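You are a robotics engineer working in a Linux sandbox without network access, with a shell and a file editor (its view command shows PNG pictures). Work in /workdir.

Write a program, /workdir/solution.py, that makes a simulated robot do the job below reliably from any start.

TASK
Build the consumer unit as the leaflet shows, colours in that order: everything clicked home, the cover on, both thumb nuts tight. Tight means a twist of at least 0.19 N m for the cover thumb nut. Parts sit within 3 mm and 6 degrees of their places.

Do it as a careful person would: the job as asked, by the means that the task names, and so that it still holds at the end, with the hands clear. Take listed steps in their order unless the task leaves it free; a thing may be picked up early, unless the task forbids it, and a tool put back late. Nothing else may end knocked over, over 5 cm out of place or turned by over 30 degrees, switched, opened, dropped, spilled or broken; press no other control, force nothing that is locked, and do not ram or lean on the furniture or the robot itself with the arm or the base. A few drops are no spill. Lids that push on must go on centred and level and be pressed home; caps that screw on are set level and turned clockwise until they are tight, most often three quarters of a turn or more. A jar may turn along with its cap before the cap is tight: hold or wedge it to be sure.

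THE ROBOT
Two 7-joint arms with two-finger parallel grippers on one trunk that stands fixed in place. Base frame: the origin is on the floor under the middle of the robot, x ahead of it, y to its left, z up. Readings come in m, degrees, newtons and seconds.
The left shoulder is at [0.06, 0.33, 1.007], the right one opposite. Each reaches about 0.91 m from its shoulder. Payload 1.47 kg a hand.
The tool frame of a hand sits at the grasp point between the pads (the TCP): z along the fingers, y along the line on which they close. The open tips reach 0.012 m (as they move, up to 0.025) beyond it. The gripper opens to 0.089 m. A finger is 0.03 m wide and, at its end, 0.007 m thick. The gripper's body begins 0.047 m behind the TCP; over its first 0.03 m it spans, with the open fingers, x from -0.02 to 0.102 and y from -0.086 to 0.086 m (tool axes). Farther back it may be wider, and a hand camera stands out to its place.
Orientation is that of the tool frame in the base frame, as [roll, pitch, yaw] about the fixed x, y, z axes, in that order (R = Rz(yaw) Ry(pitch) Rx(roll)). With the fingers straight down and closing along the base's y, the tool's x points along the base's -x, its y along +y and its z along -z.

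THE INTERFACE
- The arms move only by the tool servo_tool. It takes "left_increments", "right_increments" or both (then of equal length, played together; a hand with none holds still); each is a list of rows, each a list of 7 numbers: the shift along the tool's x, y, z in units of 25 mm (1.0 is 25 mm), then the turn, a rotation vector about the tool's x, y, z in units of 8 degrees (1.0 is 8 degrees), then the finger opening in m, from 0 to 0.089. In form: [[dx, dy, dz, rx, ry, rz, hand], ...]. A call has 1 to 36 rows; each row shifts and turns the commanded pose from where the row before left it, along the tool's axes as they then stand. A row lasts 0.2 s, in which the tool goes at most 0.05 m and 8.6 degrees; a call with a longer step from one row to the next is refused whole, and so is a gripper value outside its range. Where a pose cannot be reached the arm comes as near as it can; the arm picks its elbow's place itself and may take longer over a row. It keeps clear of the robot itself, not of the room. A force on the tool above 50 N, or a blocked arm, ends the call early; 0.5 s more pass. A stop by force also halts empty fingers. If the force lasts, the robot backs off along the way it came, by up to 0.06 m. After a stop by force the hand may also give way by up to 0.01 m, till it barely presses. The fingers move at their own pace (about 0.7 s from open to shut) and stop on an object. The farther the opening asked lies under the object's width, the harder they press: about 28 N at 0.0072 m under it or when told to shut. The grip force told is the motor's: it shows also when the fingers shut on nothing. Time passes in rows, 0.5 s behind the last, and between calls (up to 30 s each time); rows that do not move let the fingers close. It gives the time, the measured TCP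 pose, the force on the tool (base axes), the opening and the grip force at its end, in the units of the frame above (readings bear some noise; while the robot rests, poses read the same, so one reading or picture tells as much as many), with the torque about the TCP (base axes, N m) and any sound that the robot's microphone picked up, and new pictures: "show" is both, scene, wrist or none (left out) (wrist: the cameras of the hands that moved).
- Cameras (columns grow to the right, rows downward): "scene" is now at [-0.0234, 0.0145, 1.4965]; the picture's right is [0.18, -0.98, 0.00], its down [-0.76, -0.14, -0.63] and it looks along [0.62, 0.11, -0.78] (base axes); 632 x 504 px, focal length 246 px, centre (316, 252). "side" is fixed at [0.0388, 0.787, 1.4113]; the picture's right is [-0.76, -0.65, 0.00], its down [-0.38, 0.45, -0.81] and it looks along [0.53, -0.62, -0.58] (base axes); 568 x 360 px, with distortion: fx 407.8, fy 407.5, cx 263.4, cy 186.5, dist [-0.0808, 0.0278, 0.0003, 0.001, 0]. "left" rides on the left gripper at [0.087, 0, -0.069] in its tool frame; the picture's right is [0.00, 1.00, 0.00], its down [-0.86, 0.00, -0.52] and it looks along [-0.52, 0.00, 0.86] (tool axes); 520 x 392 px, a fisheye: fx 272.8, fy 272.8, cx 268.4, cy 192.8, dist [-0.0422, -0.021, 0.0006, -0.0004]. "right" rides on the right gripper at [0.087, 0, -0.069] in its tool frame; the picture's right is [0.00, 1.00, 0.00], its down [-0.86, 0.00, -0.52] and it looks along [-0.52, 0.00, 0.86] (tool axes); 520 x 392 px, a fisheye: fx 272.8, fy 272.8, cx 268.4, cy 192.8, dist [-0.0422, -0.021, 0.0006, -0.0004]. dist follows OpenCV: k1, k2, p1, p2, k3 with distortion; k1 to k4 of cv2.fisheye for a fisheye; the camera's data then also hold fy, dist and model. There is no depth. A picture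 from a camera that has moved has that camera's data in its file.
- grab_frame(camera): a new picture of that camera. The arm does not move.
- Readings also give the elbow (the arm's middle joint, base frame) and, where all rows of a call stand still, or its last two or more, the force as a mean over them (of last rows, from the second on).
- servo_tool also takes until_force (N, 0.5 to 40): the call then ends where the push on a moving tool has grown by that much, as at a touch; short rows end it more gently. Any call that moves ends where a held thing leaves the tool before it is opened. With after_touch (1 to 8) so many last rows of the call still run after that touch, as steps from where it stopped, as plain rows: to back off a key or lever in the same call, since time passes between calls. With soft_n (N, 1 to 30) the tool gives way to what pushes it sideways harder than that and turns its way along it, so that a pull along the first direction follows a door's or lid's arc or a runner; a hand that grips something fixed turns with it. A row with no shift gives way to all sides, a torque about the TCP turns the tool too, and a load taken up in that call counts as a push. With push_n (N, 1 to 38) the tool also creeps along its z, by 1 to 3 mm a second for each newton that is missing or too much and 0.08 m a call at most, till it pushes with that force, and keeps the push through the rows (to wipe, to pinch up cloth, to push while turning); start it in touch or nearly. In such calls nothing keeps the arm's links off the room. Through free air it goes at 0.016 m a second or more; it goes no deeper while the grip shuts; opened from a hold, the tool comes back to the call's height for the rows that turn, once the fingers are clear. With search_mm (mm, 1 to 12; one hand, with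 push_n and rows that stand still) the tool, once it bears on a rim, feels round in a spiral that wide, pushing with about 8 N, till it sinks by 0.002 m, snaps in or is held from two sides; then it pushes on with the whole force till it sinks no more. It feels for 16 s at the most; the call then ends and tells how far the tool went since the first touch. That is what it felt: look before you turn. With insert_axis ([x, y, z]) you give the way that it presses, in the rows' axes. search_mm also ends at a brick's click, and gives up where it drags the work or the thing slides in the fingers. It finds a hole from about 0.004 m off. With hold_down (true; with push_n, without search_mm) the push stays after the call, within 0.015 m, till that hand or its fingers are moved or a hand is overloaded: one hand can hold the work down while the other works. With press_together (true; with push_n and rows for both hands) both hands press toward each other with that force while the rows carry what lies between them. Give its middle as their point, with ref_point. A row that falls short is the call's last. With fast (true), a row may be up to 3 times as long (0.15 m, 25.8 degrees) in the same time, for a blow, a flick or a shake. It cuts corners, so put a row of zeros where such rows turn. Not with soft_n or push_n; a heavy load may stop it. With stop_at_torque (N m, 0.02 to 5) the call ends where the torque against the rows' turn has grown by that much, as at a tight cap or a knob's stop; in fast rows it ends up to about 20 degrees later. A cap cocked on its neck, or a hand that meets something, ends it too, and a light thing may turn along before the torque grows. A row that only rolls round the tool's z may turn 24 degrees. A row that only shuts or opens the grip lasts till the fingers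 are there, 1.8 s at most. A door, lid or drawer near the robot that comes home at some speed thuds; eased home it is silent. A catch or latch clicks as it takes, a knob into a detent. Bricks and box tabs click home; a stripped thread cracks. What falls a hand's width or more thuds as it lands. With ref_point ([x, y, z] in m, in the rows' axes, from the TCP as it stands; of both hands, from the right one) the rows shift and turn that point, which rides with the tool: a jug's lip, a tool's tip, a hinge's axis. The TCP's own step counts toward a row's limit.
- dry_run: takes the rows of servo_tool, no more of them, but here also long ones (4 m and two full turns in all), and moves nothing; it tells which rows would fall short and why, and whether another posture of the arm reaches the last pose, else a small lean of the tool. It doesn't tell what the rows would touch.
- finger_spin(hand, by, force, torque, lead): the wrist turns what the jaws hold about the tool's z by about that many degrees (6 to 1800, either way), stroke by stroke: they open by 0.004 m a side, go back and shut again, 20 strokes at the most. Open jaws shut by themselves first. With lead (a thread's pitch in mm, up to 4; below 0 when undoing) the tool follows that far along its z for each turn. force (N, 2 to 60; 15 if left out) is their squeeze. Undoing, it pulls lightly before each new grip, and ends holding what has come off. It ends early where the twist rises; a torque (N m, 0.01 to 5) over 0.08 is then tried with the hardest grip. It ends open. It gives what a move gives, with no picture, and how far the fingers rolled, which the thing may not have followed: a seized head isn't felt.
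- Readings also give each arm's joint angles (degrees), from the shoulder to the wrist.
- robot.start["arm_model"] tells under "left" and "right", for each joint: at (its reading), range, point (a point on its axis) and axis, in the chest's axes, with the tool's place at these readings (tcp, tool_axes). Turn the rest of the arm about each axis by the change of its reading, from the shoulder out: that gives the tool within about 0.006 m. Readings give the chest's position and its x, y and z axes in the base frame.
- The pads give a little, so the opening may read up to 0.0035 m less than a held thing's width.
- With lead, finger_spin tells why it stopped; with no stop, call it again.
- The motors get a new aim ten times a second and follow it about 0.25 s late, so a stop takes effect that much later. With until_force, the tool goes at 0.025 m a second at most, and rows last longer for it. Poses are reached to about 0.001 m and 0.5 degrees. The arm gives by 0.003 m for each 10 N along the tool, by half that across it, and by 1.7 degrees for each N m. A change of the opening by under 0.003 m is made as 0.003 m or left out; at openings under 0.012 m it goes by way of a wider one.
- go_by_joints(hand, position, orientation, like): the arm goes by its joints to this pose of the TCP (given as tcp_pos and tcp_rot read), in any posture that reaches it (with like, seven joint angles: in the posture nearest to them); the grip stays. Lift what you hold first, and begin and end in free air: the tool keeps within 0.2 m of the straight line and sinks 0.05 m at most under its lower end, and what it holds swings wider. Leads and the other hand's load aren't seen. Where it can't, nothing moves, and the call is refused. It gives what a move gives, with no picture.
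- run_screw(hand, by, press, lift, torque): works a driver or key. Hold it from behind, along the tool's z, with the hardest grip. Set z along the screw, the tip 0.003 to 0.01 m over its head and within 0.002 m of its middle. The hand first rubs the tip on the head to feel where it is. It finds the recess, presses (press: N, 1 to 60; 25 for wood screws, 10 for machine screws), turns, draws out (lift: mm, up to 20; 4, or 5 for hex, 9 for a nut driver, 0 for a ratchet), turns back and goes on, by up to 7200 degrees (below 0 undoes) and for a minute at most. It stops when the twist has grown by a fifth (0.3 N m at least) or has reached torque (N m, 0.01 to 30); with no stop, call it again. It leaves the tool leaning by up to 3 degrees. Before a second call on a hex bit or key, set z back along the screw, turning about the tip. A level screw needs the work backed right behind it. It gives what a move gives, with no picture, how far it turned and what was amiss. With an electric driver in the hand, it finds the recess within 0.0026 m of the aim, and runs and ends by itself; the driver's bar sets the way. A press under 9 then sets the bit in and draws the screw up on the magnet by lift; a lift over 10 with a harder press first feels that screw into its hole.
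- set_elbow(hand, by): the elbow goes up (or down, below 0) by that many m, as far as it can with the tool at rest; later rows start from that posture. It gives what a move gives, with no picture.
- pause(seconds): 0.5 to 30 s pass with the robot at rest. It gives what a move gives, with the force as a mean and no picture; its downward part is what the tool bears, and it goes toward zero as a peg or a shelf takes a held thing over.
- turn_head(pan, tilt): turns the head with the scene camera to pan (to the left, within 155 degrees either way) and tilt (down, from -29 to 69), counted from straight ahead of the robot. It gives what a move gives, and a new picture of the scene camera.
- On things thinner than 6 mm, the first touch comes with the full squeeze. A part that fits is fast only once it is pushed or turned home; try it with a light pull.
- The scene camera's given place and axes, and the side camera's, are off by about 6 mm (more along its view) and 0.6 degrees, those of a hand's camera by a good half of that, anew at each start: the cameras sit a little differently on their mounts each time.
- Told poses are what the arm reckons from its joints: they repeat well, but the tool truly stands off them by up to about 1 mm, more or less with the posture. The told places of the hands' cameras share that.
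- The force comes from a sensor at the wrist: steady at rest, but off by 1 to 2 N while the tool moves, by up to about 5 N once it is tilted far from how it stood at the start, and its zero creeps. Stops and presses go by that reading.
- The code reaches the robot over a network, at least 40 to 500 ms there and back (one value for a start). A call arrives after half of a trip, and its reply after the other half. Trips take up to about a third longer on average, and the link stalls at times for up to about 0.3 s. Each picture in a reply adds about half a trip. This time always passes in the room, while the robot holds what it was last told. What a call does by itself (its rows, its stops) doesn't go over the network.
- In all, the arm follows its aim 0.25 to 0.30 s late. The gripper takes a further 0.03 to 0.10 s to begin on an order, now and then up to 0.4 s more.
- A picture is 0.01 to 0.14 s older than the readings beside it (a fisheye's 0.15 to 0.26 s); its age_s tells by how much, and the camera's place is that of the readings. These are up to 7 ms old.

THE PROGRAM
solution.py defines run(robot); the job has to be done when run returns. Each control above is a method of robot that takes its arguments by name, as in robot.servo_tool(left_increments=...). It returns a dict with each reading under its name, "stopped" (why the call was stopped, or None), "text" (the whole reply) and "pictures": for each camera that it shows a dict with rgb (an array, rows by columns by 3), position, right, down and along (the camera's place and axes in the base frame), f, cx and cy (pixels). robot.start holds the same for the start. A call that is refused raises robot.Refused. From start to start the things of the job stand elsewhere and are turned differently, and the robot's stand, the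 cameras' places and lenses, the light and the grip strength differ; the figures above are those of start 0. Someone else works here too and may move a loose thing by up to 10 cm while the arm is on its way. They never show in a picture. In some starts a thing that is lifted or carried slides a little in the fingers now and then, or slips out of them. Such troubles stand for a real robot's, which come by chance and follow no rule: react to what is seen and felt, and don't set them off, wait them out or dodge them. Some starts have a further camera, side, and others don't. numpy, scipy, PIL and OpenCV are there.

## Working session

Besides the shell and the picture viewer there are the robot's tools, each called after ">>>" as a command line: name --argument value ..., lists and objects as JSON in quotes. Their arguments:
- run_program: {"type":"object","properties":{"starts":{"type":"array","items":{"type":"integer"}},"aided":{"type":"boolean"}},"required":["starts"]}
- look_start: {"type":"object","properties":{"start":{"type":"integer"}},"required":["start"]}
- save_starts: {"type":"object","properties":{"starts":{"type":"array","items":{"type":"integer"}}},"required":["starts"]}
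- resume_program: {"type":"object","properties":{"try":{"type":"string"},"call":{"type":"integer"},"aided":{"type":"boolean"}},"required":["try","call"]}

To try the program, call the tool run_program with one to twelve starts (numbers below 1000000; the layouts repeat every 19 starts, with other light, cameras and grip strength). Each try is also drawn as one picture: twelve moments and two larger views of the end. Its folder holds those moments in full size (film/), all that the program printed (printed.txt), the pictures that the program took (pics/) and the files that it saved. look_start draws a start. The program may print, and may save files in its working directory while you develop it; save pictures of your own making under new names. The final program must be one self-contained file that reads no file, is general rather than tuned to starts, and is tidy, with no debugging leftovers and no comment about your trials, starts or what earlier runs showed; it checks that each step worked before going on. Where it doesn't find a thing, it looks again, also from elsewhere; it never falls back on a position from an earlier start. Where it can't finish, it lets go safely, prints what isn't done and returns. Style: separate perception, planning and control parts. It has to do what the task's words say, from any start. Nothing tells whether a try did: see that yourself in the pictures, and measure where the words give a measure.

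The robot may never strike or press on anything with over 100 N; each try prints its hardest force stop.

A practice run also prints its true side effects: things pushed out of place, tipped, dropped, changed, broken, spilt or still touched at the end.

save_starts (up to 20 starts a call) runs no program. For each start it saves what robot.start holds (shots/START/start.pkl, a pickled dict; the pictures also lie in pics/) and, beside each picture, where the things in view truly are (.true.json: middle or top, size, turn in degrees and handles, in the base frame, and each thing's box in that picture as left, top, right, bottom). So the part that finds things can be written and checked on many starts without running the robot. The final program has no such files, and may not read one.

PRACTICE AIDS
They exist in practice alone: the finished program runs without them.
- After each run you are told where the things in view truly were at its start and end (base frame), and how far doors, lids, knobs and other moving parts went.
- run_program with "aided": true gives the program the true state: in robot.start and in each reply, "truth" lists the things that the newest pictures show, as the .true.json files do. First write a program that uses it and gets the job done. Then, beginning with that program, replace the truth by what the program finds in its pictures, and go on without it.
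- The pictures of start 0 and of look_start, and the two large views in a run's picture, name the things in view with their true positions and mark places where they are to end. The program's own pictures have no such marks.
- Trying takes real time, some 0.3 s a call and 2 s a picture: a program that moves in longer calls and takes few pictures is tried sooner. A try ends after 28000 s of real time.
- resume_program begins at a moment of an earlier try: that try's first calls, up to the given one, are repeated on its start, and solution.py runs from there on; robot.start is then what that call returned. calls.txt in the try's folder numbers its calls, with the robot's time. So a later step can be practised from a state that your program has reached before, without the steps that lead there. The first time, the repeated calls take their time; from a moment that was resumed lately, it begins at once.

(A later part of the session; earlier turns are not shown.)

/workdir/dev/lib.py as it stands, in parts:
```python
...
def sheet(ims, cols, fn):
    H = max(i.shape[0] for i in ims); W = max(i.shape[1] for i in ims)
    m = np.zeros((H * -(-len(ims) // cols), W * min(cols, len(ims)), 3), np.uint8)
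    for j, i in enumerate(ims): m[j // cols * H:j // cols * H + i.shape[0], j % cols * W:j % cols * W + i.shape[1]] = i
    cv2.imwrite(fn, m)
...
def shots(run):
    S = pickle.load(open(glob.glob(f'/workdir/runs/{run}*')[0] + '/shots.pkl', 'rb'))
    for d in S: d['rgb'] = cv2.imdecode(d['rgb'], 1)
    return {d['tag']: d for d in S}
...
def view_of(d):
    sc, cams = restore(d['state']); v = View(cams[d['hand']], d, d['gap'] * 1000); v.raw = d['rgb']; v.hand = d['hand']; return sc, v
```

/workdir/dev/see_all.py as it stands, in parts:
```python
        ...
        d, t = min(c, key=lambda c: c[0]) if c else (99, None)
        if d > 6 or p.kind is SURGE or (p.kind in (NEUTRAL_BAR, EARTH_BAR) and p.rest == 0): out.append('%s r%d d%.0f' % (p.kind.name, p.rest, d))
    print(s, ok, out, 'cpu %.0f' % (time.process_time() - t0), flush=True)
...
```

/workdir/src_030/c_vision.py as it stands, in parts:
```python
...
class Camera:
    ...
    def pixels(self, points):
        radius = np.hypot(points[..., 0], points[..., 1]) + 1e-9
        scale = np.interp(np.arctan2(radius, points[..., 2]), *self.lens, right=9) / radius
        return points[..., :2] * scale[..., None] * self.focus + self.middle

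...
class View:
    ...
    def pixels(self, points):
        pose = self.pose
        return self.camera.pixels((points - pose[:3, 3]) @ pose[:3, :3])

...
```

View /workdir/runs/030_start78/film.png

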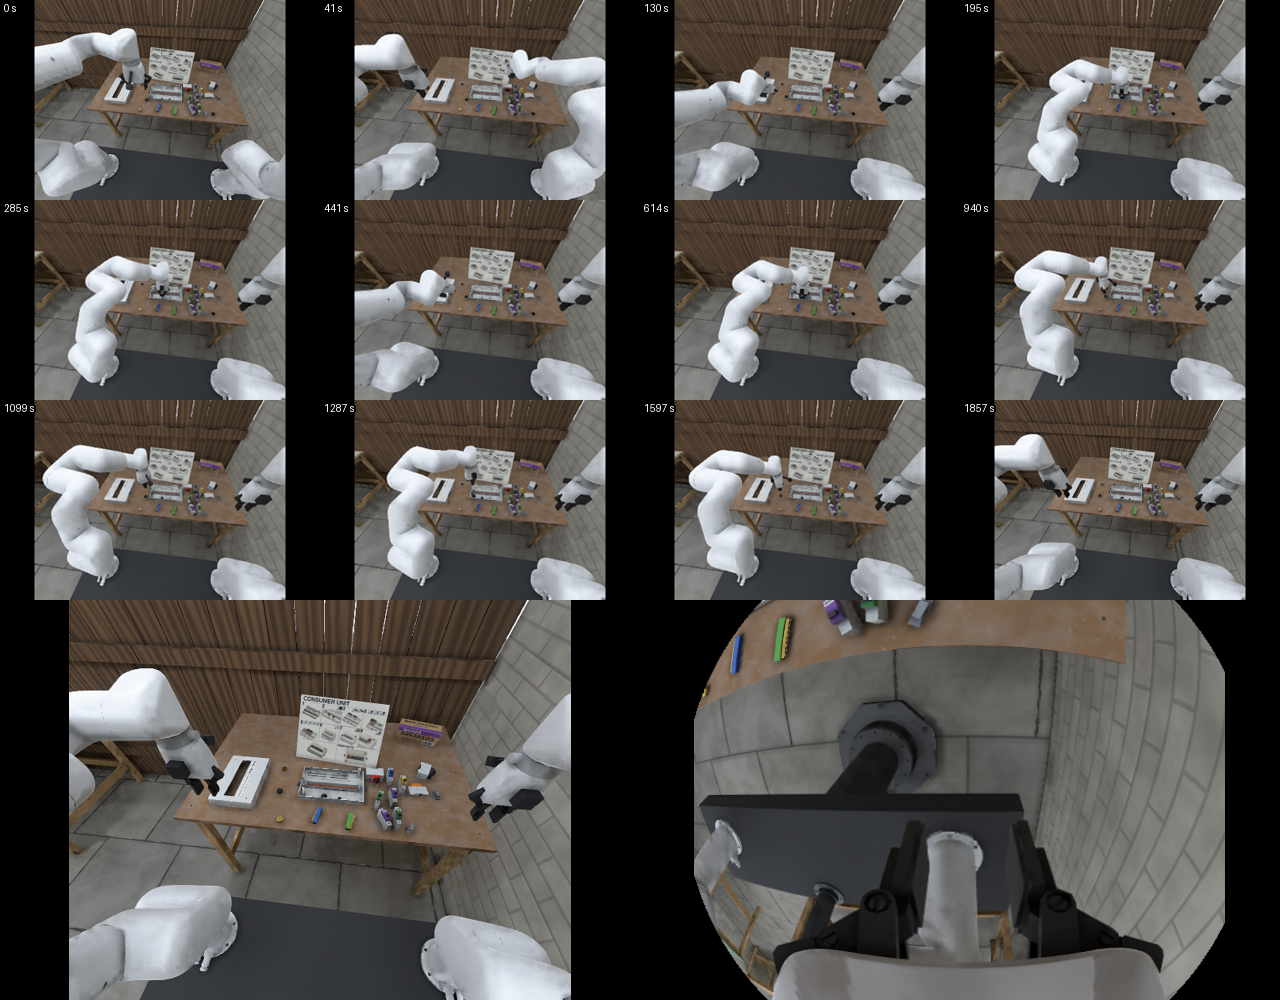

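```bash
cd /workdir && cat src/d_search.py; cat dev/show2.py
```

```text
# ======================================================================================================
# Perception: finding things
# ======================================================================================================

WORK_AREA = np.array([[330.0, -680.0], [1010.0, 720.0]])
SIX_WAYS_UP = np.array([turn(X, 0), turn(X, 180), *(turn(axis, 90) for axis in (X, -X, Y, -Y))])


@lru_cache(maxsize=None)
def template(kind, rest):
    """What a kind looks like from above: layers of (height, colour, points), and points round its foot."""
    shape = Shape([solid.moved(kind.rests[rest]) for solid in (kind.distant or kind.shape).solids])
    spacing, gap = max(1.5, shape.radius / 40), max(4.0, shape.radius / 12)
    low, high = shape.corners.min(0) - 2 * gap, shape.corners.max(0) + 2 * gap
    xs, ys = (np.arange(low[i], high[i], spacing) for i in (0, 1))
    spots, sky = grid(xs, ys), 1e5 * Z
    rays = unit(np.c_[spots, np.zeros(len(spots))] - sky)
    depth, colour, _ = shape.cast(sky, rays)
    covered = np.isfinite(depth)
    height = (sky + rays * np.where(covered, depth, 0)[:, None])[:, 2]
    band = np.round(height / max(5, shape.radius / 10))
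    layers = []
    for key in np.unique(np.c_[band, colour][covered], axis=0):
        members = covered & (band == key[0]) & (colour == key[1])
        if members.sum() > 5 and height[members].mean() < 100:
            layers.append((height[members].mean(), int(key[1]), spots[members]))
    outside = cv2.distanceTransform((~covered).reshape(len(xs), -1).astype(np.uint8), cv2.DIST_L2, 3) * spacing
    return layers, spots[(outside.ravel() > gap) & (outside.ravel() < 2 * gap)]


def best_views(views, point, count):
    """The views that show a point most plainly."""
    def merit(view):
        offset = view.eye - point
        around = point + np.array([[0, 0, 0], [25, 0, 0], [-25, 0, 0], [0, 25, 0], [0, -25, 0]])
        return view.shows(view.pixels(around)).mean() * offset[2] / np.linalg.norm(offset) ** 2.5
    return [view for view in sorted(views, key=merit, reverse=True)[:count] if merit(view) > 0]


class Search:
    """Looks in some views for things that those known so far do not explain."""

    def __init__(self, views, known, level):
        self.views, self.known, self.level = views, [], level
        self.depth, self.explained = {}, {}
        for view in views:
            self.depth[view] = np.full(view.clear[::2, ::2].shape, 1e4, np.float32)
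            self.explained[view] = likeness(colour_features(view.rgb), TABLE).astype(np.float32)
        for thing in known:
            self.add(thing)

    def add(self, thing):
        self.known.append(thing)
        for view in self.views:
            depth = self.depth[view]
            pixels = grid(*map(np.arange, depth.shape))[:, ::-1] * 2 + 0.5
            distance = thing.cast(view.eye, view.rays(pixels))[0].reshape(depth.shape)
            np.minimum(depth, distance, out=depth, casting='unsafe')
            grown = cv2.dilate(np.isfinite(distance).astype(np.uint8), np.ones((3, 3), np.uint8))
            covered = cv2.resize(grown, view.clear.shape[::-1], interpolation=cv2.INTER_NEAREST) > 0
            features = colour_features(view.rgb[covered])
            colours = {solid.colour for solid in thing.kind.shape.solids}
            fits = np.max([likeness(features, colour) for colour in colours], 0)
            self.explained[view][covered] = np.maximum(self.explained[view][covered], fits)

    def looks(self, views, points):
        """For each view: the pixels of some points, and how plainly it shows them (zero if hidden)."""
        for view in views:
            offset, pixels = view.eye - points, view.pixels(points)
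            distance = np.linalg.norm(offset, axis=1)
            plain = view.shows(pixels) & (distance < sample(self.depth[view], (pixels - 0.5) / 2) + 4)
            yield view, pixels, plain * (np.maximum(offset[:, 2], 0) / distance) ** 3 * (300 / distance) ** 2

    def evidence(self, views, points, colour):
        """How much better a colour at each point explains the views than what is known, from -1 to 1."""
        total, weight = np.zeros(len(points)), np.full(len(points), 0.1)
        for view, pixels, plain in self.looks(views, points):
            seen = plain > 0
            gain = likeness(view.features(pixels[seen]), colour, True) - sample(self.explained[view], pixels[seen])
            total[seen] += plain[seen] * gain
            weight += plain
        return total / weight

    def vacancy(self, views, points):
        """How surely some view sees past each point, from 0 to 1; a half where none shows it."""
        best, seen = np.zeros(len(points)), np.zeros(len(points), bool)
        for view, pixels, plain in self.looks(views, points):
            best = np.maximum(best, (plain > 0) * sample(self.explained[view], pixels))
            seen |= plain > 0
        return np.where(seen, best, 0.5)

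    def lattice(self, area, step):
        xs, ys = (np.arange(area[0][i], area[1][i], step) for i in (0, 1))
        return grid(xs, ys), (len(xs), len(ys))

    def table_outline(self):
        """The corners of the convex region that has the table's colour."""
        spots, size = self.lattice(WORK_AREA + [[-60, -150], [0, 150]], 4)
        total, weight = np.zeros(len(spots)), np.full(len(spots), 1e-3)
        for view, pixels, plain in self.looks(self.views, np.c_[spots, np.full(len(spots), self.level)]):
            total += plain * likeness(view.features(pixels), TABLE)
            weight += plain
        brown = (total / weight > 0.6).reshape(size).astype(np.uint8)
        brown = cv2.morphologyEx(brown, cv2.MORPH_OPEN, np.ones((9, 9), np.uint8))
        _, labels, stats, _ = cv2.connectedComponentsWithStats(brown)
        large = (stats[labels, cv2.CC_STAT_AREA] > 1500) & (brown > 0)
        return cv2.convexHull(spots[large.ravel()].astype(np.float32))[:, 0]

    def seeds(self, kind, rest, area, count):
        """Places where a kind's telling colour shows up unexplained at the right height."""
        height, colour, _ = max(template(kind, rest)[0], key=lambda layer: (layer[1] not in (WHITE, SCREWS), len(layer[2])))
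        spots, size = self.lattice(area, 4)
        points = np.c_[spots, np.full(len(spots), self.level + height)]
        gain = np.maximum(self.evidence(self.views, points, colour), 0).reshape(size)
        spot = cv2.GaussianBlur(gain, (0, 0), 1.3) - 1.2 * cv2.GaussianBlur(gain, (0, 0), 8)
        peaks = np.flatnonzero((spot == cv2.dilate(spot, np.ones((11, 11)))) & (spot > 0.08))
        peaks = peaks[np.argsort(-spot.flat[peaks])[:count]]
        return [(spot.flat[peak], spots[peak]) for peak in peaks]

    def match(self, kind, rest, area, views):
        """The best pose of a kind in one of its rests with its middle in an area, and the score of that."""
        layers, foot = template(kind, rest)
        step = max(2.0, kind.shape.radius / 25)
        half = int(np.linalg.norm(foot, axis=1).max() / step) + 1
        spots, size = self.lattice(area + np.array([[-half * step], [half * step]]), step)
        shares = np.sqrt([len(points) for _, _, points in layers])
        terms = [(self.evidence(views, np.c_[spots, np.full(len(spots), self.level + height)], colour), points, share)
                 for (height, colour, points), share in zip(layers, shares / shares.sum())]
        terms.append((self.vacancy(views, np.c_[spots, np.full(len(spots), self.level)]) - 1, foot, 0.6))
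        best = (-np.inf, None)
        for yaw in np.arange(0, 360 if rest else kind.symmetry or 1, 80 / half):
            score, turned = 0, turn(Z, yaw)[:2, :2]
            for values, points, share in terms:
                kernel = np.zeros((2 * half + 1,) * 2, np.float32)
                np.add.at(kernel, tuple(np.round(points @ turned.T / step + half).astype(int).T), share / len(points))
                score = score + cv2.matchTemplate(values.reshape(size).astype(np.float32), kernel, cv2.TM_CCORR)
            if score.max() > best[0]:
                place = area[0] + step * np.array(np.unravel_index(score.argmax(), score.shape))
                best = score.max(), shift(*place, self.level) @ turn(Z, yaw) @ kind.rests[rest]
        return best

    def find_large(self, kind, area=WORK_AREA):
        """The likeliest pose of a large thing anywhere in an area, and its score."""
        return self.match(kind, 0, area, self.views)

    def find_small(self, kind, area=WORK_AREA):
        """The likeliest pose of a small part in an area that the edges bear out, and its score."""
        candidates = []
        seeds = [(strength, rest, spot) for rest in range(1 + len(kind.tilts))
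                 for strength, spot in self.seeds(kind, rest, area, 5)]
        for strength, rest, spot in sorted(seeds, key=lambda seed: -seed[0]):
            if candidates and max(c[0] for c in candidates) > 0.6 and strength < 0.6 * max(s[0] for s in seeds):
                break
            views = best_views(self.views, np.append(spot, self.level + 20), 5)
            slack = 0.6 * kind.shape.radius
            candidates.append((*self.match(kind, rest, np.array([spot - slack, spot + slack]), views), views))
        best = (0, None)
        for score, pose, views in sorted(candidates, key=lambda c: -c[0])[:4]:
            if score > max(best[0], 0.1):
                thing = Thing(kind, pose)
                share, count = fit_standing(thing, views[:4], self.known, COARSE[2:] * 2 + FINE)
                if count > 10 and score * share > best[0]:
                    best = score * share, thing.pose
        return best


@lru_cache(maxsize=None)
def surface(kind):
    """Points on the faces of a kind that can be seen, from its middle, with their normals and colours."""
    chance, shape, found = np.random.default_rng(0), kind.shape, []
    for eye in shape.centre + 5 * shape.radius * unit(chance.normal(size=(200, 3))):
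        rays = unit(chance.uniform(shape.corners.min(0), shape.corners.max(0), (2, 3)) - eye)
        found += [(eye + depth * ray - shape.centre, normal, colour)
                  for ray, depth, colour, normal in zip(rays, *shape.cast(eye, rays)) if np.isfinite(depth)]
    return [np.array(column[:220]) for column in zip(*found)]


class FallenSearch:
    """Looks for a part that may lie any way up and on top of anything, by trying and improving many poses.

    The poses that it tries are those of the part's middle.
    """

    def __init__(self, kind, views, known, level):
        self.kind, self.views, self.known, self.level = kind, views, known, level
        self.relief, self.chance = Relief(known), np.random.default_rng(0)
        self.points, self.normals, colours = surface(kind)
        self.colours, self.paints = np.unique(colours, return_inverse=True)
        self.weights = np.where(colours == WHITE, 0.4, 1.0)
        self.outline = kind.shape.edge_samples(kind.shape.radius / 3)[0] - kind.shape.centre
        self.outline = self.outline[::1 + len(self.outline) // 150]
        self.maps = [self.gains(view) for view in views]

    def gains(self, view):
        """For every other pixel: the distance of the known things, and how much better each colour explains it."""
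        rows, columns = (np.arange(0.5, size, 2) for size in view.clear.shape)
        pixels = grid(rows, columns)[:, ::-1]
        depth, colour, normal, _ = (a.reshape(len(rows), len(columns), -1) for a in view.render(self.known, pixels))
        pixels = pixels.reshape(len(rows), -1, 2)
        features, faces = view.features(pixels), (2 * colour + (normal[..., 2:] > 0.8))[..., 0]
        explained = likeness(features, TABLE)
        for face in np.unique(faces):
            near = cv2.dilate((faces == face).astype(np.uint8), np.ones((3, 3), np.uint8))
            explained = np.maximum(explained, near * likeness(features, face // 2, face % 2))
        gains = [[np.maximum(likeness(features, colour, on_top), likeness(features, DULLED.get(colour, colour), on_top))
                  - explained for on_top in (False, True)] for colour in self.colours]
        return depth[..., 0], np.array(gains) * view.shows(pixels)

    def evidence(self, points, normals, paints):
        """The mean gain over the views for bits of surface, each weighed by how squarely it faces the view."""
        total = 0
        for view, (depth, gains) in zip(self.views, self.maps):
            offset, pixels = view.eye - points, view.pixels(points) / 2
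            distance = np.sqrt(dot(offset, offset))
            rows, columns = (pixels[..., 1 - i].clip(0, depth.shape[i] - 1).astype(int) for i in (0, 1))
            facing = np.maximum(dot(normals, offset), 0) / distance * (distance < depth[rows, columns] + 3)
            total = total + facing * gains[paints, (normals[..., 2] > 0.8).astype(int), rows, columns]
        return total / len(self.views)

    def gaps(self, poses):
        """How far each pose hovers over what is known, and how far it is above the table."""
        points = carry(poses, self.outline)
        return self.relief.headroom(points, 2), points[..., 2].min(-1) - self.level

    def scores(self, poses):
        over_things, over_table = self.gaps(poses)
        misfit = np.maximum(np.minimum(over_things, over_table), np.maximum(-over_table, 0))
        normals = self.normals @ poses[..., :3, :3].swapaxes(-1, -2)
        gain = self.evidence(carry(poses, self.points), normals, self.paints) @ self.weights / self.weights.sum()
        return 4 * np.maximum(gain, 0) / (1 + (misfit / (3 + self.kind.shape.radius / 12)) ** 2)

    def shaken(self, poses, distance, angles):
        """Some poses, each shifted and turned by chance; angles are the spreads about the three axes of the room."""
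        moved, size = poses.copy(), poses.shape[:-2]
        turns = Rotation.from_rotvec(self.chance.normal(0, angles, (*size, 3)).reshape(-1, 3), degrees=True)
        moved[..., :3, :3] = turns.as_matrix().reshape(*size, 3, 3) @ poses[..., :3, :3]
        moved[..., :3, 3] += self.chance.normal(0, distance, (*size, 3))
        return moved

    def first_guesses(self, area, last, freedom):
        """Poses that put the part's telling colour where that shows up, and poses near its last one."""
        paint, heights = np.bincount(self.paints, self.weights ** 4).argmax(), np.arange(4, 80, 8)
        spots = grid(*(np.arange(area[0][i], area[1][i], 4) for i in (0, 1)), heights[heights < 2 * self.kind.shape.radius])
        spots[:, 2] += np.maximum(self.relief.heights(spots, 2), self.level)
        odds = np.maximum(self.evidence(spots, unit(np.tile(X + 5 * Z, (len(spots), 1))), paint), 1e-3) ** 4
        poses = self.shaken(self.chance.choice(SIX_WAYS_UP, 6000), 0, freedom * [30, 30, 200])
        marks = self.chance.choice(self.points[self.paints == paint], len(poses))
        poses[:, :3, 3] = self.chance.choice(spots, len(poses), p=odds / odds.sum()) - dot(poses[:, :3, :3], marks[:, None])
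        if freedom.all():
            poses[:2000] = self.shaken(np.tile(last @ shift(*self.kind.shape.centre), (2000, 1, 1)), 15, 6)
        poses[:, 2, 3] -= in_batches(lambda some: np.minimum(*self.gaps(some)), poses, 300)
        return poses

    def improved(self, poses, freedom):
        """The best poses that some guesses lead to, as far as they differ from each other."""
        radius, distinct = self.kind.shape.radius, []
        poses = poses[np.argsort(-in_batches(self.scores, poses, 300))[:80]]
        for reach in np.geomspace(1, 0.15, 16):
            trials = self.shaken(poses[:, None].repeat(12, 1), reach * (2 + radius / 25), freedom * reach * min(15, 600 / radius))
            trials[:, 0] = poses
            poses = trials[np.arange(len(poses)), self.scores(trials).argmax(1)]
        for pose in poses[np.argsort(-self.scores(poses))]:
            twins = alike(self.kind, pose)
            if all(np.linalg.norm((twins - other)[:, :3] * [15, 15, 15, 1], axis=(1, 2)).min() > 9 for other in distinct):
                distinct.append(pose)
        return distinct

    def fitted(self, start, freedom):
        """How well the edges and colours bear out a pose once it is fitted, and the part's pose then."""
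        thing, centred = Thing(self.kind), shift(*self.kind.shape.centre)

        def apply(values):
            thing.pose = shift(*start[:3, 3]) @ nudge(values) @ shift(*-start[:3, 3]) @ start @ invert(centred)

        contours = fit(thing, self.views[:4], self.known, apply, [5, 5, 5, *(8 * freedom + 1e-3)], COARSE[1:] * 2 + FINE)
        sharp = np.concatenate([contour.sharp(thing.pose) for contour in contours] + [[False]])
        return support(contours, thing.pose)[0] * sharp.mean() * self.scores(thing.pose @ centred), thing.pose

    def find(self, area, last):
        """The likeliest pose of the part in an area, and its score. To lie level is likelier than to lean."""
        found = []
        for freedom, odds in ((Z, 1.0), (np.ones(3), 0.7)):
            for start in self.improved(self.first_guesses(area, last, freedom), freedom)[:6]:
                score, pose = self.fitted(start, freedom)
                found.append((odds * score, pose))
        return max(found, key=lambda item: item[0])
"""show2.py run:call ...  crops round the fingertips (env CROP=x0,y0,x1,y1)"""
exec(open('dev/lib.py').read())
ims = []; scale = float(os.environ.get('SC', 2)); cache = {}
x0, y0, x1, y1 = map(int, os.environ.get('CROP', '130,90,400,330').split(','))
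for a in sys.argv[1:]:
    r, n = a.split(':'); S = cache.setdefault(r, None) or shots(r); cache[r] = S; d = S[int(n)]
    if d['state'] and not os.environ.get('RAW'):
        sc, v = view_of(d)
        if d.get('held'): sc.parts[d['held'][0]].pose = v.tool @ invert(d['held'][1])
        im = overlay(v, sc.known(), scale, False)
    else: im = cv2.resize(d['rgb'][:, :, ::-1], None, fx=scale, fy=scale, interpolation=cv2.INTER_CUBIC)
    im = im[int(y0 * scale):int(y1 * scale), int(x0 * scale):int(x1 * scale)].copy()
    cv2.putText(im, a[4:], (5, 20), 0, 0.6, (0, 255, 255), 2); ims.append(im)
sheet(ims, int(os.environ.get('COLS', 3)), 'v/a.png')
```

```bash
cd /workdir && cat src/e_scene.py; sed -n 30,80p dev/lib.py
```

```text
# ======================================================================================================
# Perception: what is believed of the whole table
# ======================================================================================================

USUAL_TABLE_HEIGHT = 740.0
SEARCH_ORDER = (*reversed(MODULES), NEUTRAL_BAR, EARTH_BAR, NUT, GROMMET, BLANK)    # what hides others first


def showing(views, thing):
    """The views that show a good part of a large thing."""
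    probes = carry(thing.pose, np.array([[x, y, 0] for x in (-60, 60) for y in (0, 60)]))
    return [view for view in views if view.shows(view.pixels(probes)).sum() >= 2]


class Scene:
    """The table, the base, the leaflet and the parts. A thing's pose is None while it is not known."""

    def __init__(self):
        self.level = USUAL_TABLE_HEIGHT
        self.table = None
        self.base, self.leaflet = Thing(BASE), Thing(LEAFLET)
        self.parts = [Thing(kind) for kind, _ in BUILD]
        self.lost = {}      # the things that have to be looked for, each with its last pose

    def known(self, *left_out):
        things = (self.base, self.leaflet, *self.parts)
        return [thing for thing in things if thing.pose is not None and thing not in left_out]

    def loose(self, kind=None):
        return [part for part in self.parts if not part.fitted and kind in (None, part.kind)]

    def find_base(self, views):
        """Finds the base roughly, with cameras whose mounts are not yet known."""
        score, pose = Search(views, [], self.level).find_large(BASE)
        self.base.pose = pose if score > 0.15 else None
        return self.base.pose is not None

    def calibrate(self, views):
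        """Finds the cameras' mounts, the table's height and the base's pose from many views of the base."""
        base, poses = self.base, []

        def adjust(camera, stages, height_spread):
            mount, start = camera.mount, base.pose

            def apply(values):
                camera.mount = mount @ nudge(values[:6])
                base.pose = shift(*values[6:9]) @ spun(start, values[9])

            own = showing([view for view in views if view.camera is camera], base)
            contours = fit(base, own, [], apply, [4, 4, 4, 0.5, 0.5, 0.5, 20, 20, height_spread, 5], stages)
            return support(contours, base.pose)[0]

        cameras = list({id(view.camera): view.camera for view in views}.values())
        for camera in cameras:
            adjust(camera, COARSE[:1] * 2 + COARSE * 2 + FINE, 10)
            poses.append(base.pose)
        seen_level = np.mean([pose[2, 3] for pose in poses])
        if abs(seen_level - self.level) > 5:
            self.level = seen_level
        shares = []
        for index, camera in enumerate(cameras):
            base.pose = shift(z=self.level - poses[index][2, 3]) @ poses[index]
            shares.append(adjust(camera, COARSE[1:] + FINE * 2, 1e-4))
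            poses[index] = base.pose
        base.pose = pose_from(np.mean(poses, 0)[:3, 3], np.mean(poses, 0)[:3, :3])
        return min(shares) > 0.55

    def find_missing(self, views, area=WORK_AREA):
        """Looks for every thing whose pose is not known."""
        search = Search(views, self.known(), self.level)
        for thing in (*(part for part in self.parts if part.kind is COVER), self.leaflet):
            if thing.pose is None:
                score, thing.pose = search.find_large(thing.kind, area)
                if score * fit_standing(thing, showing(views, thing), search.known, COARSE[:1] + COARSE + FINE)[0] > 0.15:
                    search.add(thing)
                else:
                    thing.pose = None
        for part in (part for kind in SEARCH_ORDER for part in self.parts if part.kind is kind):
            if part.pose is None:
                score, pose = search.find_small(part.kind, area)
                if score > 0.15:
                    part.pose = pose
                    self.settle_way_round(part, views)
                    search.add(part)
        if self.table is None:
            self.table = search.table_outline()

    def find_fallen(self, part, views, area, last):
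        """Looks for a part in any pose. Keeps what was believed of it if nothing is found."""
        score, pose = FallenSearch(part.kind, views, self.known(part), self.level).find(area, last)
        if score > 0.1:
            rests = np.array(part.kind.rests)
            part.pose = max(alike(part.kind, pose), key=lambda twin: (rests[:, 2, :3] @ twin[2, :3]).max())
            self.settle_way_round(part, views)
            sunk = shift(z=self.level + rests[part.rest, 2, 3] - part.pose[2, 3]) @ part.pose
            if Thing(part.kind, sunk).lies_flat(self.level) and apart(sunk, part.pose)[0] < 2.5:
                part.pose = sunk

    def settle_way_round(self, part, views):
        """Turns a module end for end if the label on its nose shows that it lies so."""
        if part.kind in MODULES:
            turned = Thing(part.kind, part.pose @ turn(Z, 180))
            as_is, as_turned = agreement(views, (part, turned), self.known(part))
            if as_turned > 2 * as_is + 0.05:
                part.pose = turned.pose

    def lose(self, thing):
        self.lost[thing], thing.pose = thing.pose, None

    def check(self, view, thing):
        """Refits a thing that should be in a view, and notes whatever is no longer where it was."""
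        self.settle_way_round(thing, [view])
        share, count = fit_standing(thing, [view], self.known(thing), COARSE[1:] + FINE)
        if share < 0.55 or count < 12:
            self.lose(thing)
        self.forget_gone([view])

    def confirm(self, views, part):
        """Refits a part in all six ways, and returns whether it lies as it was believed to."""
        start, corners = part.pose, part.kind.shape.corners

        def apply(values):
            part.pose = start @ nudge(values)

        share, _ = support(fit(part, views, self.known(part), apply, [2, 2, 10, 4, 4, 1], COARSE * 2 + FINE), part.pose)
        if share > 0.6 and np.linalg.norm(carry(part.pose, corners) - carry(start, corners), axis=1).max() < 7:
            part.pose = start
        return part.pose is start

    def forget_gone(self, views):
        for view in views:
            for thing in self.gone(view):
                self.lose(thing)

    def track_base(self, view):
        """Refits the base as the arm now reckons it; keeps the old pose if too little of it shows."""
        base, start = self.base, self.base.pose
        others = [thing for thing in self.known(base) if not thing.fitted]
        whole = Thing(Kind('unit', Shape([solid.moved(invert(start) @ thing.pose) for thing in self.known(*others)
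                                          for solid in thing.kind.shape.solids])), start)
        share, count = fit_standing(whole, [view], others, FINE, spread=(0.5, 0.5, 0.05))
        if share > 0.6 and count > 60 and apart(start, whole.pose)[0] < 3:
            for thing in self.known(*others):
                thing.pose = whole.pose @ invert(start) @ thing.pose

    def track_in_hand(self, thing, view, grasp):
        """The tool's pose in a held part's frame: as planned, or as a view shows it; None if the view shows neither."""
        tip, others = shift(z=finger_reach(grasp.width) - 5), self.known(thing)

        def apply(values):
            thing.pose = view.tool @ tip @ nudge(values) @ invert(grasp.tool @ tip)

        apply(np.zeros(6))
        planned = support([Contour(view, thing, others)], thing.pose)[0]
        twist = 0.5 if thing.kind.symmetry else 1e-3
        share, count = support(fit(thing, [view], others, apply, [3, 0.3, 3, 0.5, 3, twist], COARSE * 2 + FINE), thing.pose)
        if count >= 10 and share > max(planned + 0.1, 0.65):
            return invert(thing.pose) @ view.tool
        return grasp.tool if count < 10 or planned > 0.35 else None

    def gone(self, view):
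        """The loose things that a view should show plainly, but does not."""
        missing = []
        for thing in (part for part in self.loose() if part.pose is not None):
            offset = view.eye - thing.centre
            shown = view.shows(view.pixels(carry(thing.pose, thing.kind.shape.corners))).mean()
            if offset[2] > 0.55 * np.linalg.norm(offset) and shown > 0.6:
                contour = Contour(view, thing, self.known(thing))
                pixels, normals, _ = contour.project(thing.pose)
                seen = contour.by_colour(pixels, normals, 5)[1][contour.contrasting] > 0.2
                if len(seen) > 25 and seen.mean() < 0.3:
                    missing.append(thing)
        return missing

        for u, k in zip((c.project(t.pose)[0] + 0.5) * sc - 0.5, c.contrasting):
            cv2.circle(im, (int(u[0] * 16), int(u[1] * 16)), 10, (255, 0, 255) if k else (255, 255, 0), -1, cv2.LINE_AA, 4)
    return im
def sheet(ims, cols, fn):
    H = max(i.shape[0] for i in ims); W = max(i.shape[1] for i in ims)
    m = np.zeros((H * -(-len(ims) // cols), W * min(cols, len(ims)), 3), np.uint8)
    for j, i in enumerate(ims): m[j // cols * H:j // cols * H + i.shape[0], j % cols * W:j % cols * W + i.shape[1]] = i
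    cv2.imwrite(fn, m)
KINDS = {k.name: k for k in list(globals().values()) if isinstance(k, Kind)}
def scene(s, views=True):
    T, m, tb = pickle.load(open(f'/workdir/data/scene{s}.pkl', 'rb')); sc = Scene(); sc.table = tb
    for t, (n, p) in zip((sc.base, sc.leaflet, *sc.parts), T): t.pose = p
    if not views: return sc
    cams, V = load(s)
    for h in cams: cams[h].mount = m[h]
    return sc, V
def shots(run):
    S = pickle.load(open(glob.glob(f'/workdir/runs/{run}*')[0] + '/shots.pkl', 'rb'))
    for d in S: d['rgb'] = cv2.imdecode(d['rgb'], 1)
    return {d['tag']: d for d in S}
def restore(S):
    sc = Scene(); things = (sc.base, sc.leaflet, *sc.parts); sc.level, sc.table = S['level'], S['table']
    for t, (p, f) in zip(things, S['things']): t.pose, t.fitted = p, f
    cams = {}
    for h, (aim, op, cam) in S['hands'].items(): cams[h] = Camera.__new__(Camera); cams[h].__dict__.update(cam)
    return sc, cams
def view_of(d):
    sc, cams = restore(d['state']); v = View(cams[d['hand']], d, d['gap'] * 1000); v.raw = d['rgb']; v.hand = d['hand']; return sc, v
```

```bash
cd /workdir && export OMP_NUM_THREADS=1 OPENBLAS_NUM_THREADS=1 && cat > dev/crop_at.py <<'EOF'
"""crop_at.py run x y z halfsize calls...: raw crops round a point, each with and without the model"""
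exec(open('dev/lib.py').read())
S = shots(sys.argv[1]); p = np.array(list(map(float, sys.argv[2:5]))); h = int(sys.argv[5]); ims = []
tags = [int(a) for a in sys.argv[6:]]
for n in [t for t in S if tags[0] <= t <= tags[1]]:
    d = S[n]
    if not d['state']: continue
    sc, v = view_of(d); u, w = v.pixels(p[None])[0].astype(int)
    if not (h < u < 520 - h and h < w < 392 - h): continue
    im = cv2.resize(d['rgb'][w - h:w + h, u - h:u + h, ::-1], (300, 300), interpolation=cv2.INTER_CUBIC)
    g = float(os.environ.get('GAMMA', 1)); im = (255 * (im / 255.) ** g).astype(np.uint8).copy()
    cv2.putText(im, '%d d%.0f' % (n, np.linalg.norm(v.eye - p)), (5, 20), 0, 0.6, (0, 255, 255), 2); ims.append(im)
sheet(ims, 4, 'v/a.png')
EOF
GAMMA=0.6 python dev/crop_at.py 030_start78 624 210 751 34 52 80; cat src/c_vision.py
```

```text
# ======================================================================================================
# Perception: pictures, colours, and fitting models to them
# ======================================================================================================

CAMERA_ON_TOOL = pose_from([87, 0, -69], np.array([[0, 1, 0], [-0.8561, 0, -0.5168], [-0.5168, 0, 0.8561]]).T)

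# For each colour: log(red / green), log(blue / green), their spread along and across that direction,
# and its brightness as a share of white: the least on a side face, the least on a top face, the most.
PALETTE = np.array([
    [0.20, -0.19, 0.065, 0.030, 0.22, 0.22, 0.80],    # table
    [0.01, -0.01, 0.040, 0.030, 0.30, 0.62, 1.50],    # white
    [-0.02, 0.04, 0.030, 0.025, 0.25, 0.45, 0.95],    # grey
    [-0.01, 0.05, 0.045, 0.040, 0.08, 0.22, 0.46],    # dark
    [-0.01, 0.03, 0.045, 0.040, 0.00, 0.00, 0.32],    # black
    [0.10, -0.08, 0.090, 0.060, 0.00, 0.00, 0.27],    # shadow
    [0.88, -0.05, 0.200, 0.080, 0.20, 0.45, 1.20],    # red
    [0.46, -0.75, 0.150, 0.070, 0.35, 0.65, 1.40],    # orange
    [0.19, -0.61, 0.100, 0.045, 0.30, 0.55, 1.40],    # brass
    [0.15, -0.97, 0.170, 0.045, 0.35, 0.55, 1.40],    # yellow
    [-0.45, -0.65, 0.140, 0.065, 0.12, 0.55, 1.20],   # lime
    [-0.54, -0.44, 0.150, 0.060, 0.20, 0.35, 0.85],   # green
    [-0.37, 0.51, 0.130, 0.065, 0.18, 0.45, 1.20],    # blue
    [0.32, 0.56, 0.140, 0.055, 0.20, 0.40, 1.10],     # purple
    [0.50, -0.40, 0.110, 0.045, 0.45, 0.50, 1.30],    # copper
    [0.11, -0.27, 0.170, 0.030, 0.30, 0.52, 1.30],    # steel screws in brass
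    [-0.16, 0.35, 0.120, 0.055, 0.10, 0.15, 0.70],    # navy: blue in the shade
    [-0.22, -0.48, 0.130, 0.070, 0.12, 0.25, 0.70],   # olive: lime in the shade
], np.float32)
DULLED = {BLUE: NAVY, LIME: OLIVE, BRASS: SCREWS}    # how narrow faces look when they are blurred or shaded


def colour_features(rgb):
    """Chroma and brightness of white-balanced pixels."""
    logs = np.log(rgb + 0.06)
    return logs[..., 0] - logs[..., 1], logs[..., 2] - logs[..., 1], rgb.max(-1)


def likeness(features, colour, on_top=False):
    """How well pixels go with a colour (one, or one for each pixel), from 0 to 1."""
    red, blue, brightness = features
    mid_red, mid_blue, along, across, side_low, top_low, high = np.moveaxis(PALETTE[colour], -1, 0)
    low = top_low if on_top else side_low
    hue = np.arctan2(mid_blue, mid_red)
    red, blue = red - mid_red, blue - mid_blue
    misfit = (((red * np.cos(hue) + blue * np.sin(hue)) / along) ** 2
              + ((blue * np.cos(hue) - red * np.sin(hue)) / across) ** 2
              + ((brightness - np.clip(brightness, low, high)) / 0.05) ** 2)
    return 1 / (1 + (misfit / 5) ** 2)


def unlike(first, second):
    """Whether two colours can be told apart."""
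    def typical(colour):
        return PALETTE[colour, 0], PALETTE[colour, 1], PALETTE[colour, 5:].mean(-1)
    return np.maximum(likeness(typical(first), second), likeness(typical(second), first)) < 0.4


def white_of(rgb):
    """The mean of a picture's brightest neutral pixels that are not burnt out."""
    pixels = rgb[::3, ::3].reshape(-1, 3).astype(np.float32)
    pixels = pixels[pixels.max(1) < 250]
    darkest = pixels.min(1)
    low, high = np.percentile(darkest, [95, 99])
    return pixels[(darkest >= low) & (darkest <= high)].mean(0)


def sample(image, pixels):
    """An image's values at pixel positions of any array shape."""
    flat = np.nan_to_num(pixels.reshape(-1, 2)).astype(np.float32)
    padded = np.resize(flat, (-(-len(flat) // 1024), 1024, 2)) if len(flat) else np.zeros((1, 1, 2), np.float32)
    values = cv2.remap(image, padded, None, cv2.INTER_LINEAR)
    return values.reshape(-1, *image.shape[2:])[:len(flat)].reshape(pixels.shape[:-1] + image.shape[2:])


class Camera:
    """A hand's fisheye camera: its lens, the error of its mount and its colour cast."""

    def __init__(self, pictures):
        first = pictures[0]
        self.focus, self.middle = np.array([first['f'], first['fy']]), np.array([first['cx'], first['cy']])
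        angles = np.linspace(0, 1.3, 1301)
        self.lens = angles, angles * (1 + sum(k * angles ** (2 * i + 2) for i, k in enumerate(first['dist'])))
        self.mount = np.eye(4)
        cast = np.median([white / white.mean() for white in (white_of(p['rgb']) for p in pictures)], 0)
        self.cast = cast.astype(np.float32)
        rows, columns = np.indices(first['rgb'].shape[:2])
        self.field = ((np.hypot(columns - self.middle[0], rows - self.middle[1]) < 252)
                      & (rows > 2) & (rows < 335) & (columns > 2) & (columns < columns.max() - 2))

    def pixels(self, points):
        radius = np.hypot(points[..., 0], points[..., 1]) + 1e-9
        scale = np.interp(np.arctan2(radius, points[..., 2]), *self.lens, right=9) / radius
        return points[..., :2] * scale[..., None] * self.focus + self.middle

    def rays(self, pixels):
        flat = (pixels - self.middle) / self.focus
        radius = np.hypot(flat[..., 0], flat[..., 1]) + 1e-9
        angle = np.interp(radius, *self.lens[::-1])
        return np.concatenate([flat * (np.sin(angle) / radius)[..., None], np.cos(angle)[..., None]], -1)


class View:
    """One picture of a hand's camera, taken with the fingers at some opening."""

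    def __init__(self, camera, picture, opening):
        self.camera = camera
        axes = np.array([picture['right'], picture['down'], picture['along']]).T
        self.told = pose_from(np.array(picture['position']) * 1000, axes)
        self.tool = self.told @ invert(CAMERA_ON_TOOL)
        rgb = cv2.GaussianBlur(picture['rgb'].astype(np.float32), (0, 0), 0.6) / camera.cast
        darkest = rgb.min(-1)[camera.field]
        red, blue, _ = colour_features(rgb[camera.field] / 200)
        brown = rgb[camera.field][(red > 0.1) & (blue < -0.08), 1]
        table_white = 1.9 * np.median(brown) if len(brown) > 5000 else 0
        self.rgb = rgb / np.float32(max(np.percentile(darkest, 97), table_white))
        self.clear = self.clear_of_fingers(max(0, round(opening)))

    def clear_of_fingers(self, opening):
        """The mask of the pixels that show the room."""
        eye = invert(self.tool) @ self.pose
        height, width = self.camera.field.shape
        pixels = grid(np.arange(0, height, 2.0), np.arange(0, width, 2.0))[:, ::-1] + 0.5
        depth = finger_shape(opening, 1.0).cast(eye[:3, 3], self.camera.rays(pixels) @ eye[:3, :3].T)[0]
        free = np.isinf(depth).reshape(-(-height // 2), -1).repeat(2, 0).repeat(2, 1)[:height, :width]
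        return (free & self.camera.field).astype(np.float32)

    @property
    def pose(self):
        return self.told @ self.camera.mount

    @property
    def eye(self):
        return self.pose[:3, 3]

    def pixels(self, points):
        pose = self.pose
        return self.camera.pixels((points - pose[:3, 3]) @ pose[:3, :3])

    def rays(self, pixels):
        return self.camera.rays(pixels) @ self.pose[:3, :3].T

    def shows(self, pixels):
        return sample(self.clear, pixels) > 0.99

    def features(self, pixels):
        return colour_features(sample(self.rgb, pixels))

    def render(self, things, pixels):
        """Distance, colour, normal and index of the thing that each pixel should show; -1 for the table."""
        rays, eye = self.rays(pixels), self.eye
        depth, colour = np.full(len(rays), np.inf), np.full(len(rays), TABLE)
        normal, owner = np.zeros((len(rays), 3)), np.full(len(rays), -1)
        for index, thing in enumerate(things):
            distance, seen, facing = thing.cast(eye, rays)
            first = distance < depth
            depth[first], colour[first], normal[first], owner[first] = distance[first], seen[first], facing[first], index
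        return depth, colour, normal, owner


class Contour:
    """The edges of a thing that a view should show, with the colours expected on their two sides."""

    def __init__(self, view, thing, others):
        self.view = view
        points, directions = thing.kind.shape.edge_samples(max(1.5, thing.kind.shape.radius / 35))
        self.points, self.directions = points, directions
        pixels, normals, stretch = self.project(thing.pose)
        usable = view.shows(pixels + 2 * normals) & view.shows(pixels - 2 * normals) & (stretch > 0.3)
        points, directions, pixels, normals = (a[usable] for a in (points, directions, pixels, normals))
        sides = np.concatenate([pixels - 0.35 * normals, pixels + 0.35 * normals])
        depth, colour, facing, owner = (a.reshape(2, len(points), *a.shape[1:])
                                        for a in view.render([thing, *others], sides))
        distance = np.linalg.norm(carry(thing.pose, points) - view.eye, axis=1)
        touching = (owner == 0) & (np.abs(depth - distance) < 2)
        in_front = (depth < distance - 2).any(0)
        creased = (colour[0] != colour[1]) | ((facing[0] * facing[1]).sum(1) < 0.7) | ~touching.all(0)
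        keep = touching.any(0) & ~in_front & creased
        self.points, self.directions, self.colours = points[keep], directions[keep], colour[:, keep]
        wide = np.concatenate([pixels[keep] - 1.8 * normals[keep], pixels[keep] + 1.8 * normals[keep]])
        broad = (view.render([thing, *others], wide)[1].reshape(2, -1) == self.colours).all(0)
        self.contrasting = broad & unlike(*self.colours)
        self.telling = self.contrasting if self.contrasting.sum() > 20 else broad & (self.colours[0] != self.colours[1])

    def project(self, pose):
        """Pixels of the edge points, the edges' normals there, and how little the edges are foreshortened."""
        world = carry(pose, self.points)
        pixels = self.view.pixels(world)
        step = self.view.pixels(world + 0.1 * self.directions @ pose[:3, :3].T) - pixels
        scale = 10 * np.linalg.norm(world - self.view.eye, axis=1) / self.view.camera.focus[0]
        return pixels, unit(step)[:, ::-1] * [-1, 1], np.linalg.norm(step, axis=1) * scale

    def by_colour(self, pixels, normals, reach):
        """Offsets along the normals at which the expected change of colour is seen, and its strength."""
        steps = np.arange(-reach - 2, reach + 2.01, 0.5)
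        line = pixels[:, None] + steps[:, None] * normals[:, None]
        features = self.view.features(line)
        lead = likeness(features, self.colours[0][:, None]) - likeness(features, self.colours[1][:, None])
        total = np.cumsum(np.pad(lead * self.view.shows(line), ((0, 0), (1, 0))), 1)
        change = ((total[:, 4:-5] - total[:, :-9]) - (total[:, 9:] - total[:, 5:-4])) / 8
        best = (change * (1 - 0.3 * (steps[4:-4] / reach) ** 2)).argmax(1)
        return steps[4:-4][best], np.maximum(change[np.arange(len(best)), best], 0) * self.contrasting

    def by_gradient(self, pixels, normals, reach):
        """Offsets along the normals at which the picture has an edge, and its strength."""
        steps = np.arange(-reach - 1, reach + 1.01, 0.5)
        line = pixels[:, None] + steps[:, None] * normals[:, None]
        along = normals[:, None, ::-1] * [1, -1]
        profile = sum(sample(self.view.rgb, line + k * along) for k in (-1, 0, 1)) / 3
        slope = np.linalg.norm(profile[:, 2:] - profile[:, :-2], axis=2)
        before, middle, after = slope[:, :-2], slope[:, 1:-1], slope[:, 2:]
        peaks = ((middle >= before) & (middle > after)) * middle * np.exp(-(steps[2:-2] / reach) ** 2)
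        rows, best = np.arange(len(pixels)), peaks.argmax(1)
        low, top, high = before[rows, best], middle[rows, best], after[rows, best]
        offsets = steps[2:-2][best] + np.clip(0.25 * (low - high) / (low - 2 * top + high - 1e-9), -0.5, 0.5)
        return offsets, np.clip((top - 0.025) / 0.12, 0, 1) * (peaks[rows, best] > 0)

    def sharp(self, pose):
        """For each edge point, whether the picture has any edge there."""
        offsets, strengths = self.by_gradient(*self.project(pose)[:2], 1.5)
        return (np.abs(offsets) < 0.8) & (strengths > 0.25)

    def support(self, pose):
        """For each edge point between different colours, whether the picture bears it out."""
        return (self.sharp(pose) | (self.by_colour(*self.project(pose)[:2], 1.5)[1] > 0.2))[self.telling]


COARSE = ((Contour.by_colour, 10), (Contour.by_colour, 6), (Contour.by_colour, 4))
FINE = ((Contour.by_colour, 3), (Contour.by_gradient, 2), (Contour.by_gradient, 1.5))


def fit(thing, views, others, apply, spread, stages):
    """Adjusts some values till the thing's edges lie on those of the pictures, and returns the contours.

    apply(values) moves the thing (or the cameras); spread tells how far from zero each value may well be.
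    """
    values, stiffness = np.zeros(len(spread)), 1 / np.square(spread)
    for number, (measure, reach) in enumerate(stages):
        apply(values)
        if number % 2 == 0:
            contours = [c for c in (Contour(view, thing, others) for view in views) if len(c.points)]
        if not contours:
            return []
        projected = [contour.project(thing.pose)[:2] for contour in contours]
        offsets, weights = map(np.concatenate, zip(*(measure(c, *p, reach) for c, p in zip(contours, projected))))
        pixels, normals = map(np.concatenate, zip(*projected))

        def travel(trial):
            apply(trial)
            moved = np.concatenate([c.view.pixels(carry(thing.pose, c.points)) for c in contours])
            return ((moved - pixels) * normals).sum(1)

        slopes = np.stack([travel(values + 0.01 * step) / 0.01 for step in np.eye(len(values))], 1)
        change = np.zeros(len(values))
        for tolerance in (1.0, 0.5, 0.3, 0.25):
            robust = weights / (1 + ((offsets - slopes @ change) / (tolerance * reach)) ** 2)
            change = np.linalg.solve((slopes.T * robust) @ slopes + np.diag(stiffness),
                                     (slopes.T * robust) @ offsets - stiffness * values)
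        values = values + change
    apply(values)
    return contours


def support(contours, pose):
    """The share of a thing's expected edges that the pictures show, and their number."""
    seen = np.concatenate([contour.support(pose) for contour in contours] + [np.zeros(0, bool)])
    return seen.sum() / max(len(seen), 1), len(seen)


def agreement(views, rivals, others):
    """How well each of two poses of a thing explains the colours of those pixels in which they differ."""
    total, count = np.zeros(2), 20
    for view in views:
        pixels = grid(*(np.arange(0.0, size, 2) for size in view.clear.shape))[:, ::-1]
        pixels = pixels[view.shows(pixels) & np.isfinite(rivals[0].cast(view.eye, view.rays(pixels))[0])]
        colours = np.array([view.render([rival, *others], pixels)[1] for rival in rivals])
        differ = colours[0] != colours[1]
        total += likeness(view.features(pixels[differ]), colours[:, differ]).sum(1)
        count += differ.sum()
    return total / count


def fit_standing(thing, views, others, stages, spread=(10, 10, 10)):
    """Fits a thing's place and turn at its present height; returns its support."""
    start, middle = thing.pose, thing.centre
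    spins_freely = not thing.kind.symmetry and thing.rest == 0

    def apply(values):
        thing.pose = shift(*middle) @ shift(*values[:2]) @ turn(Z, values[2]) @ shift(*-middle) @ start

    contours = fit(thing, views, others, apply, [*spread[:2], 1e-3 if spins_freely else spread[2]], stages)
    return support(contours, thing.pose)
```

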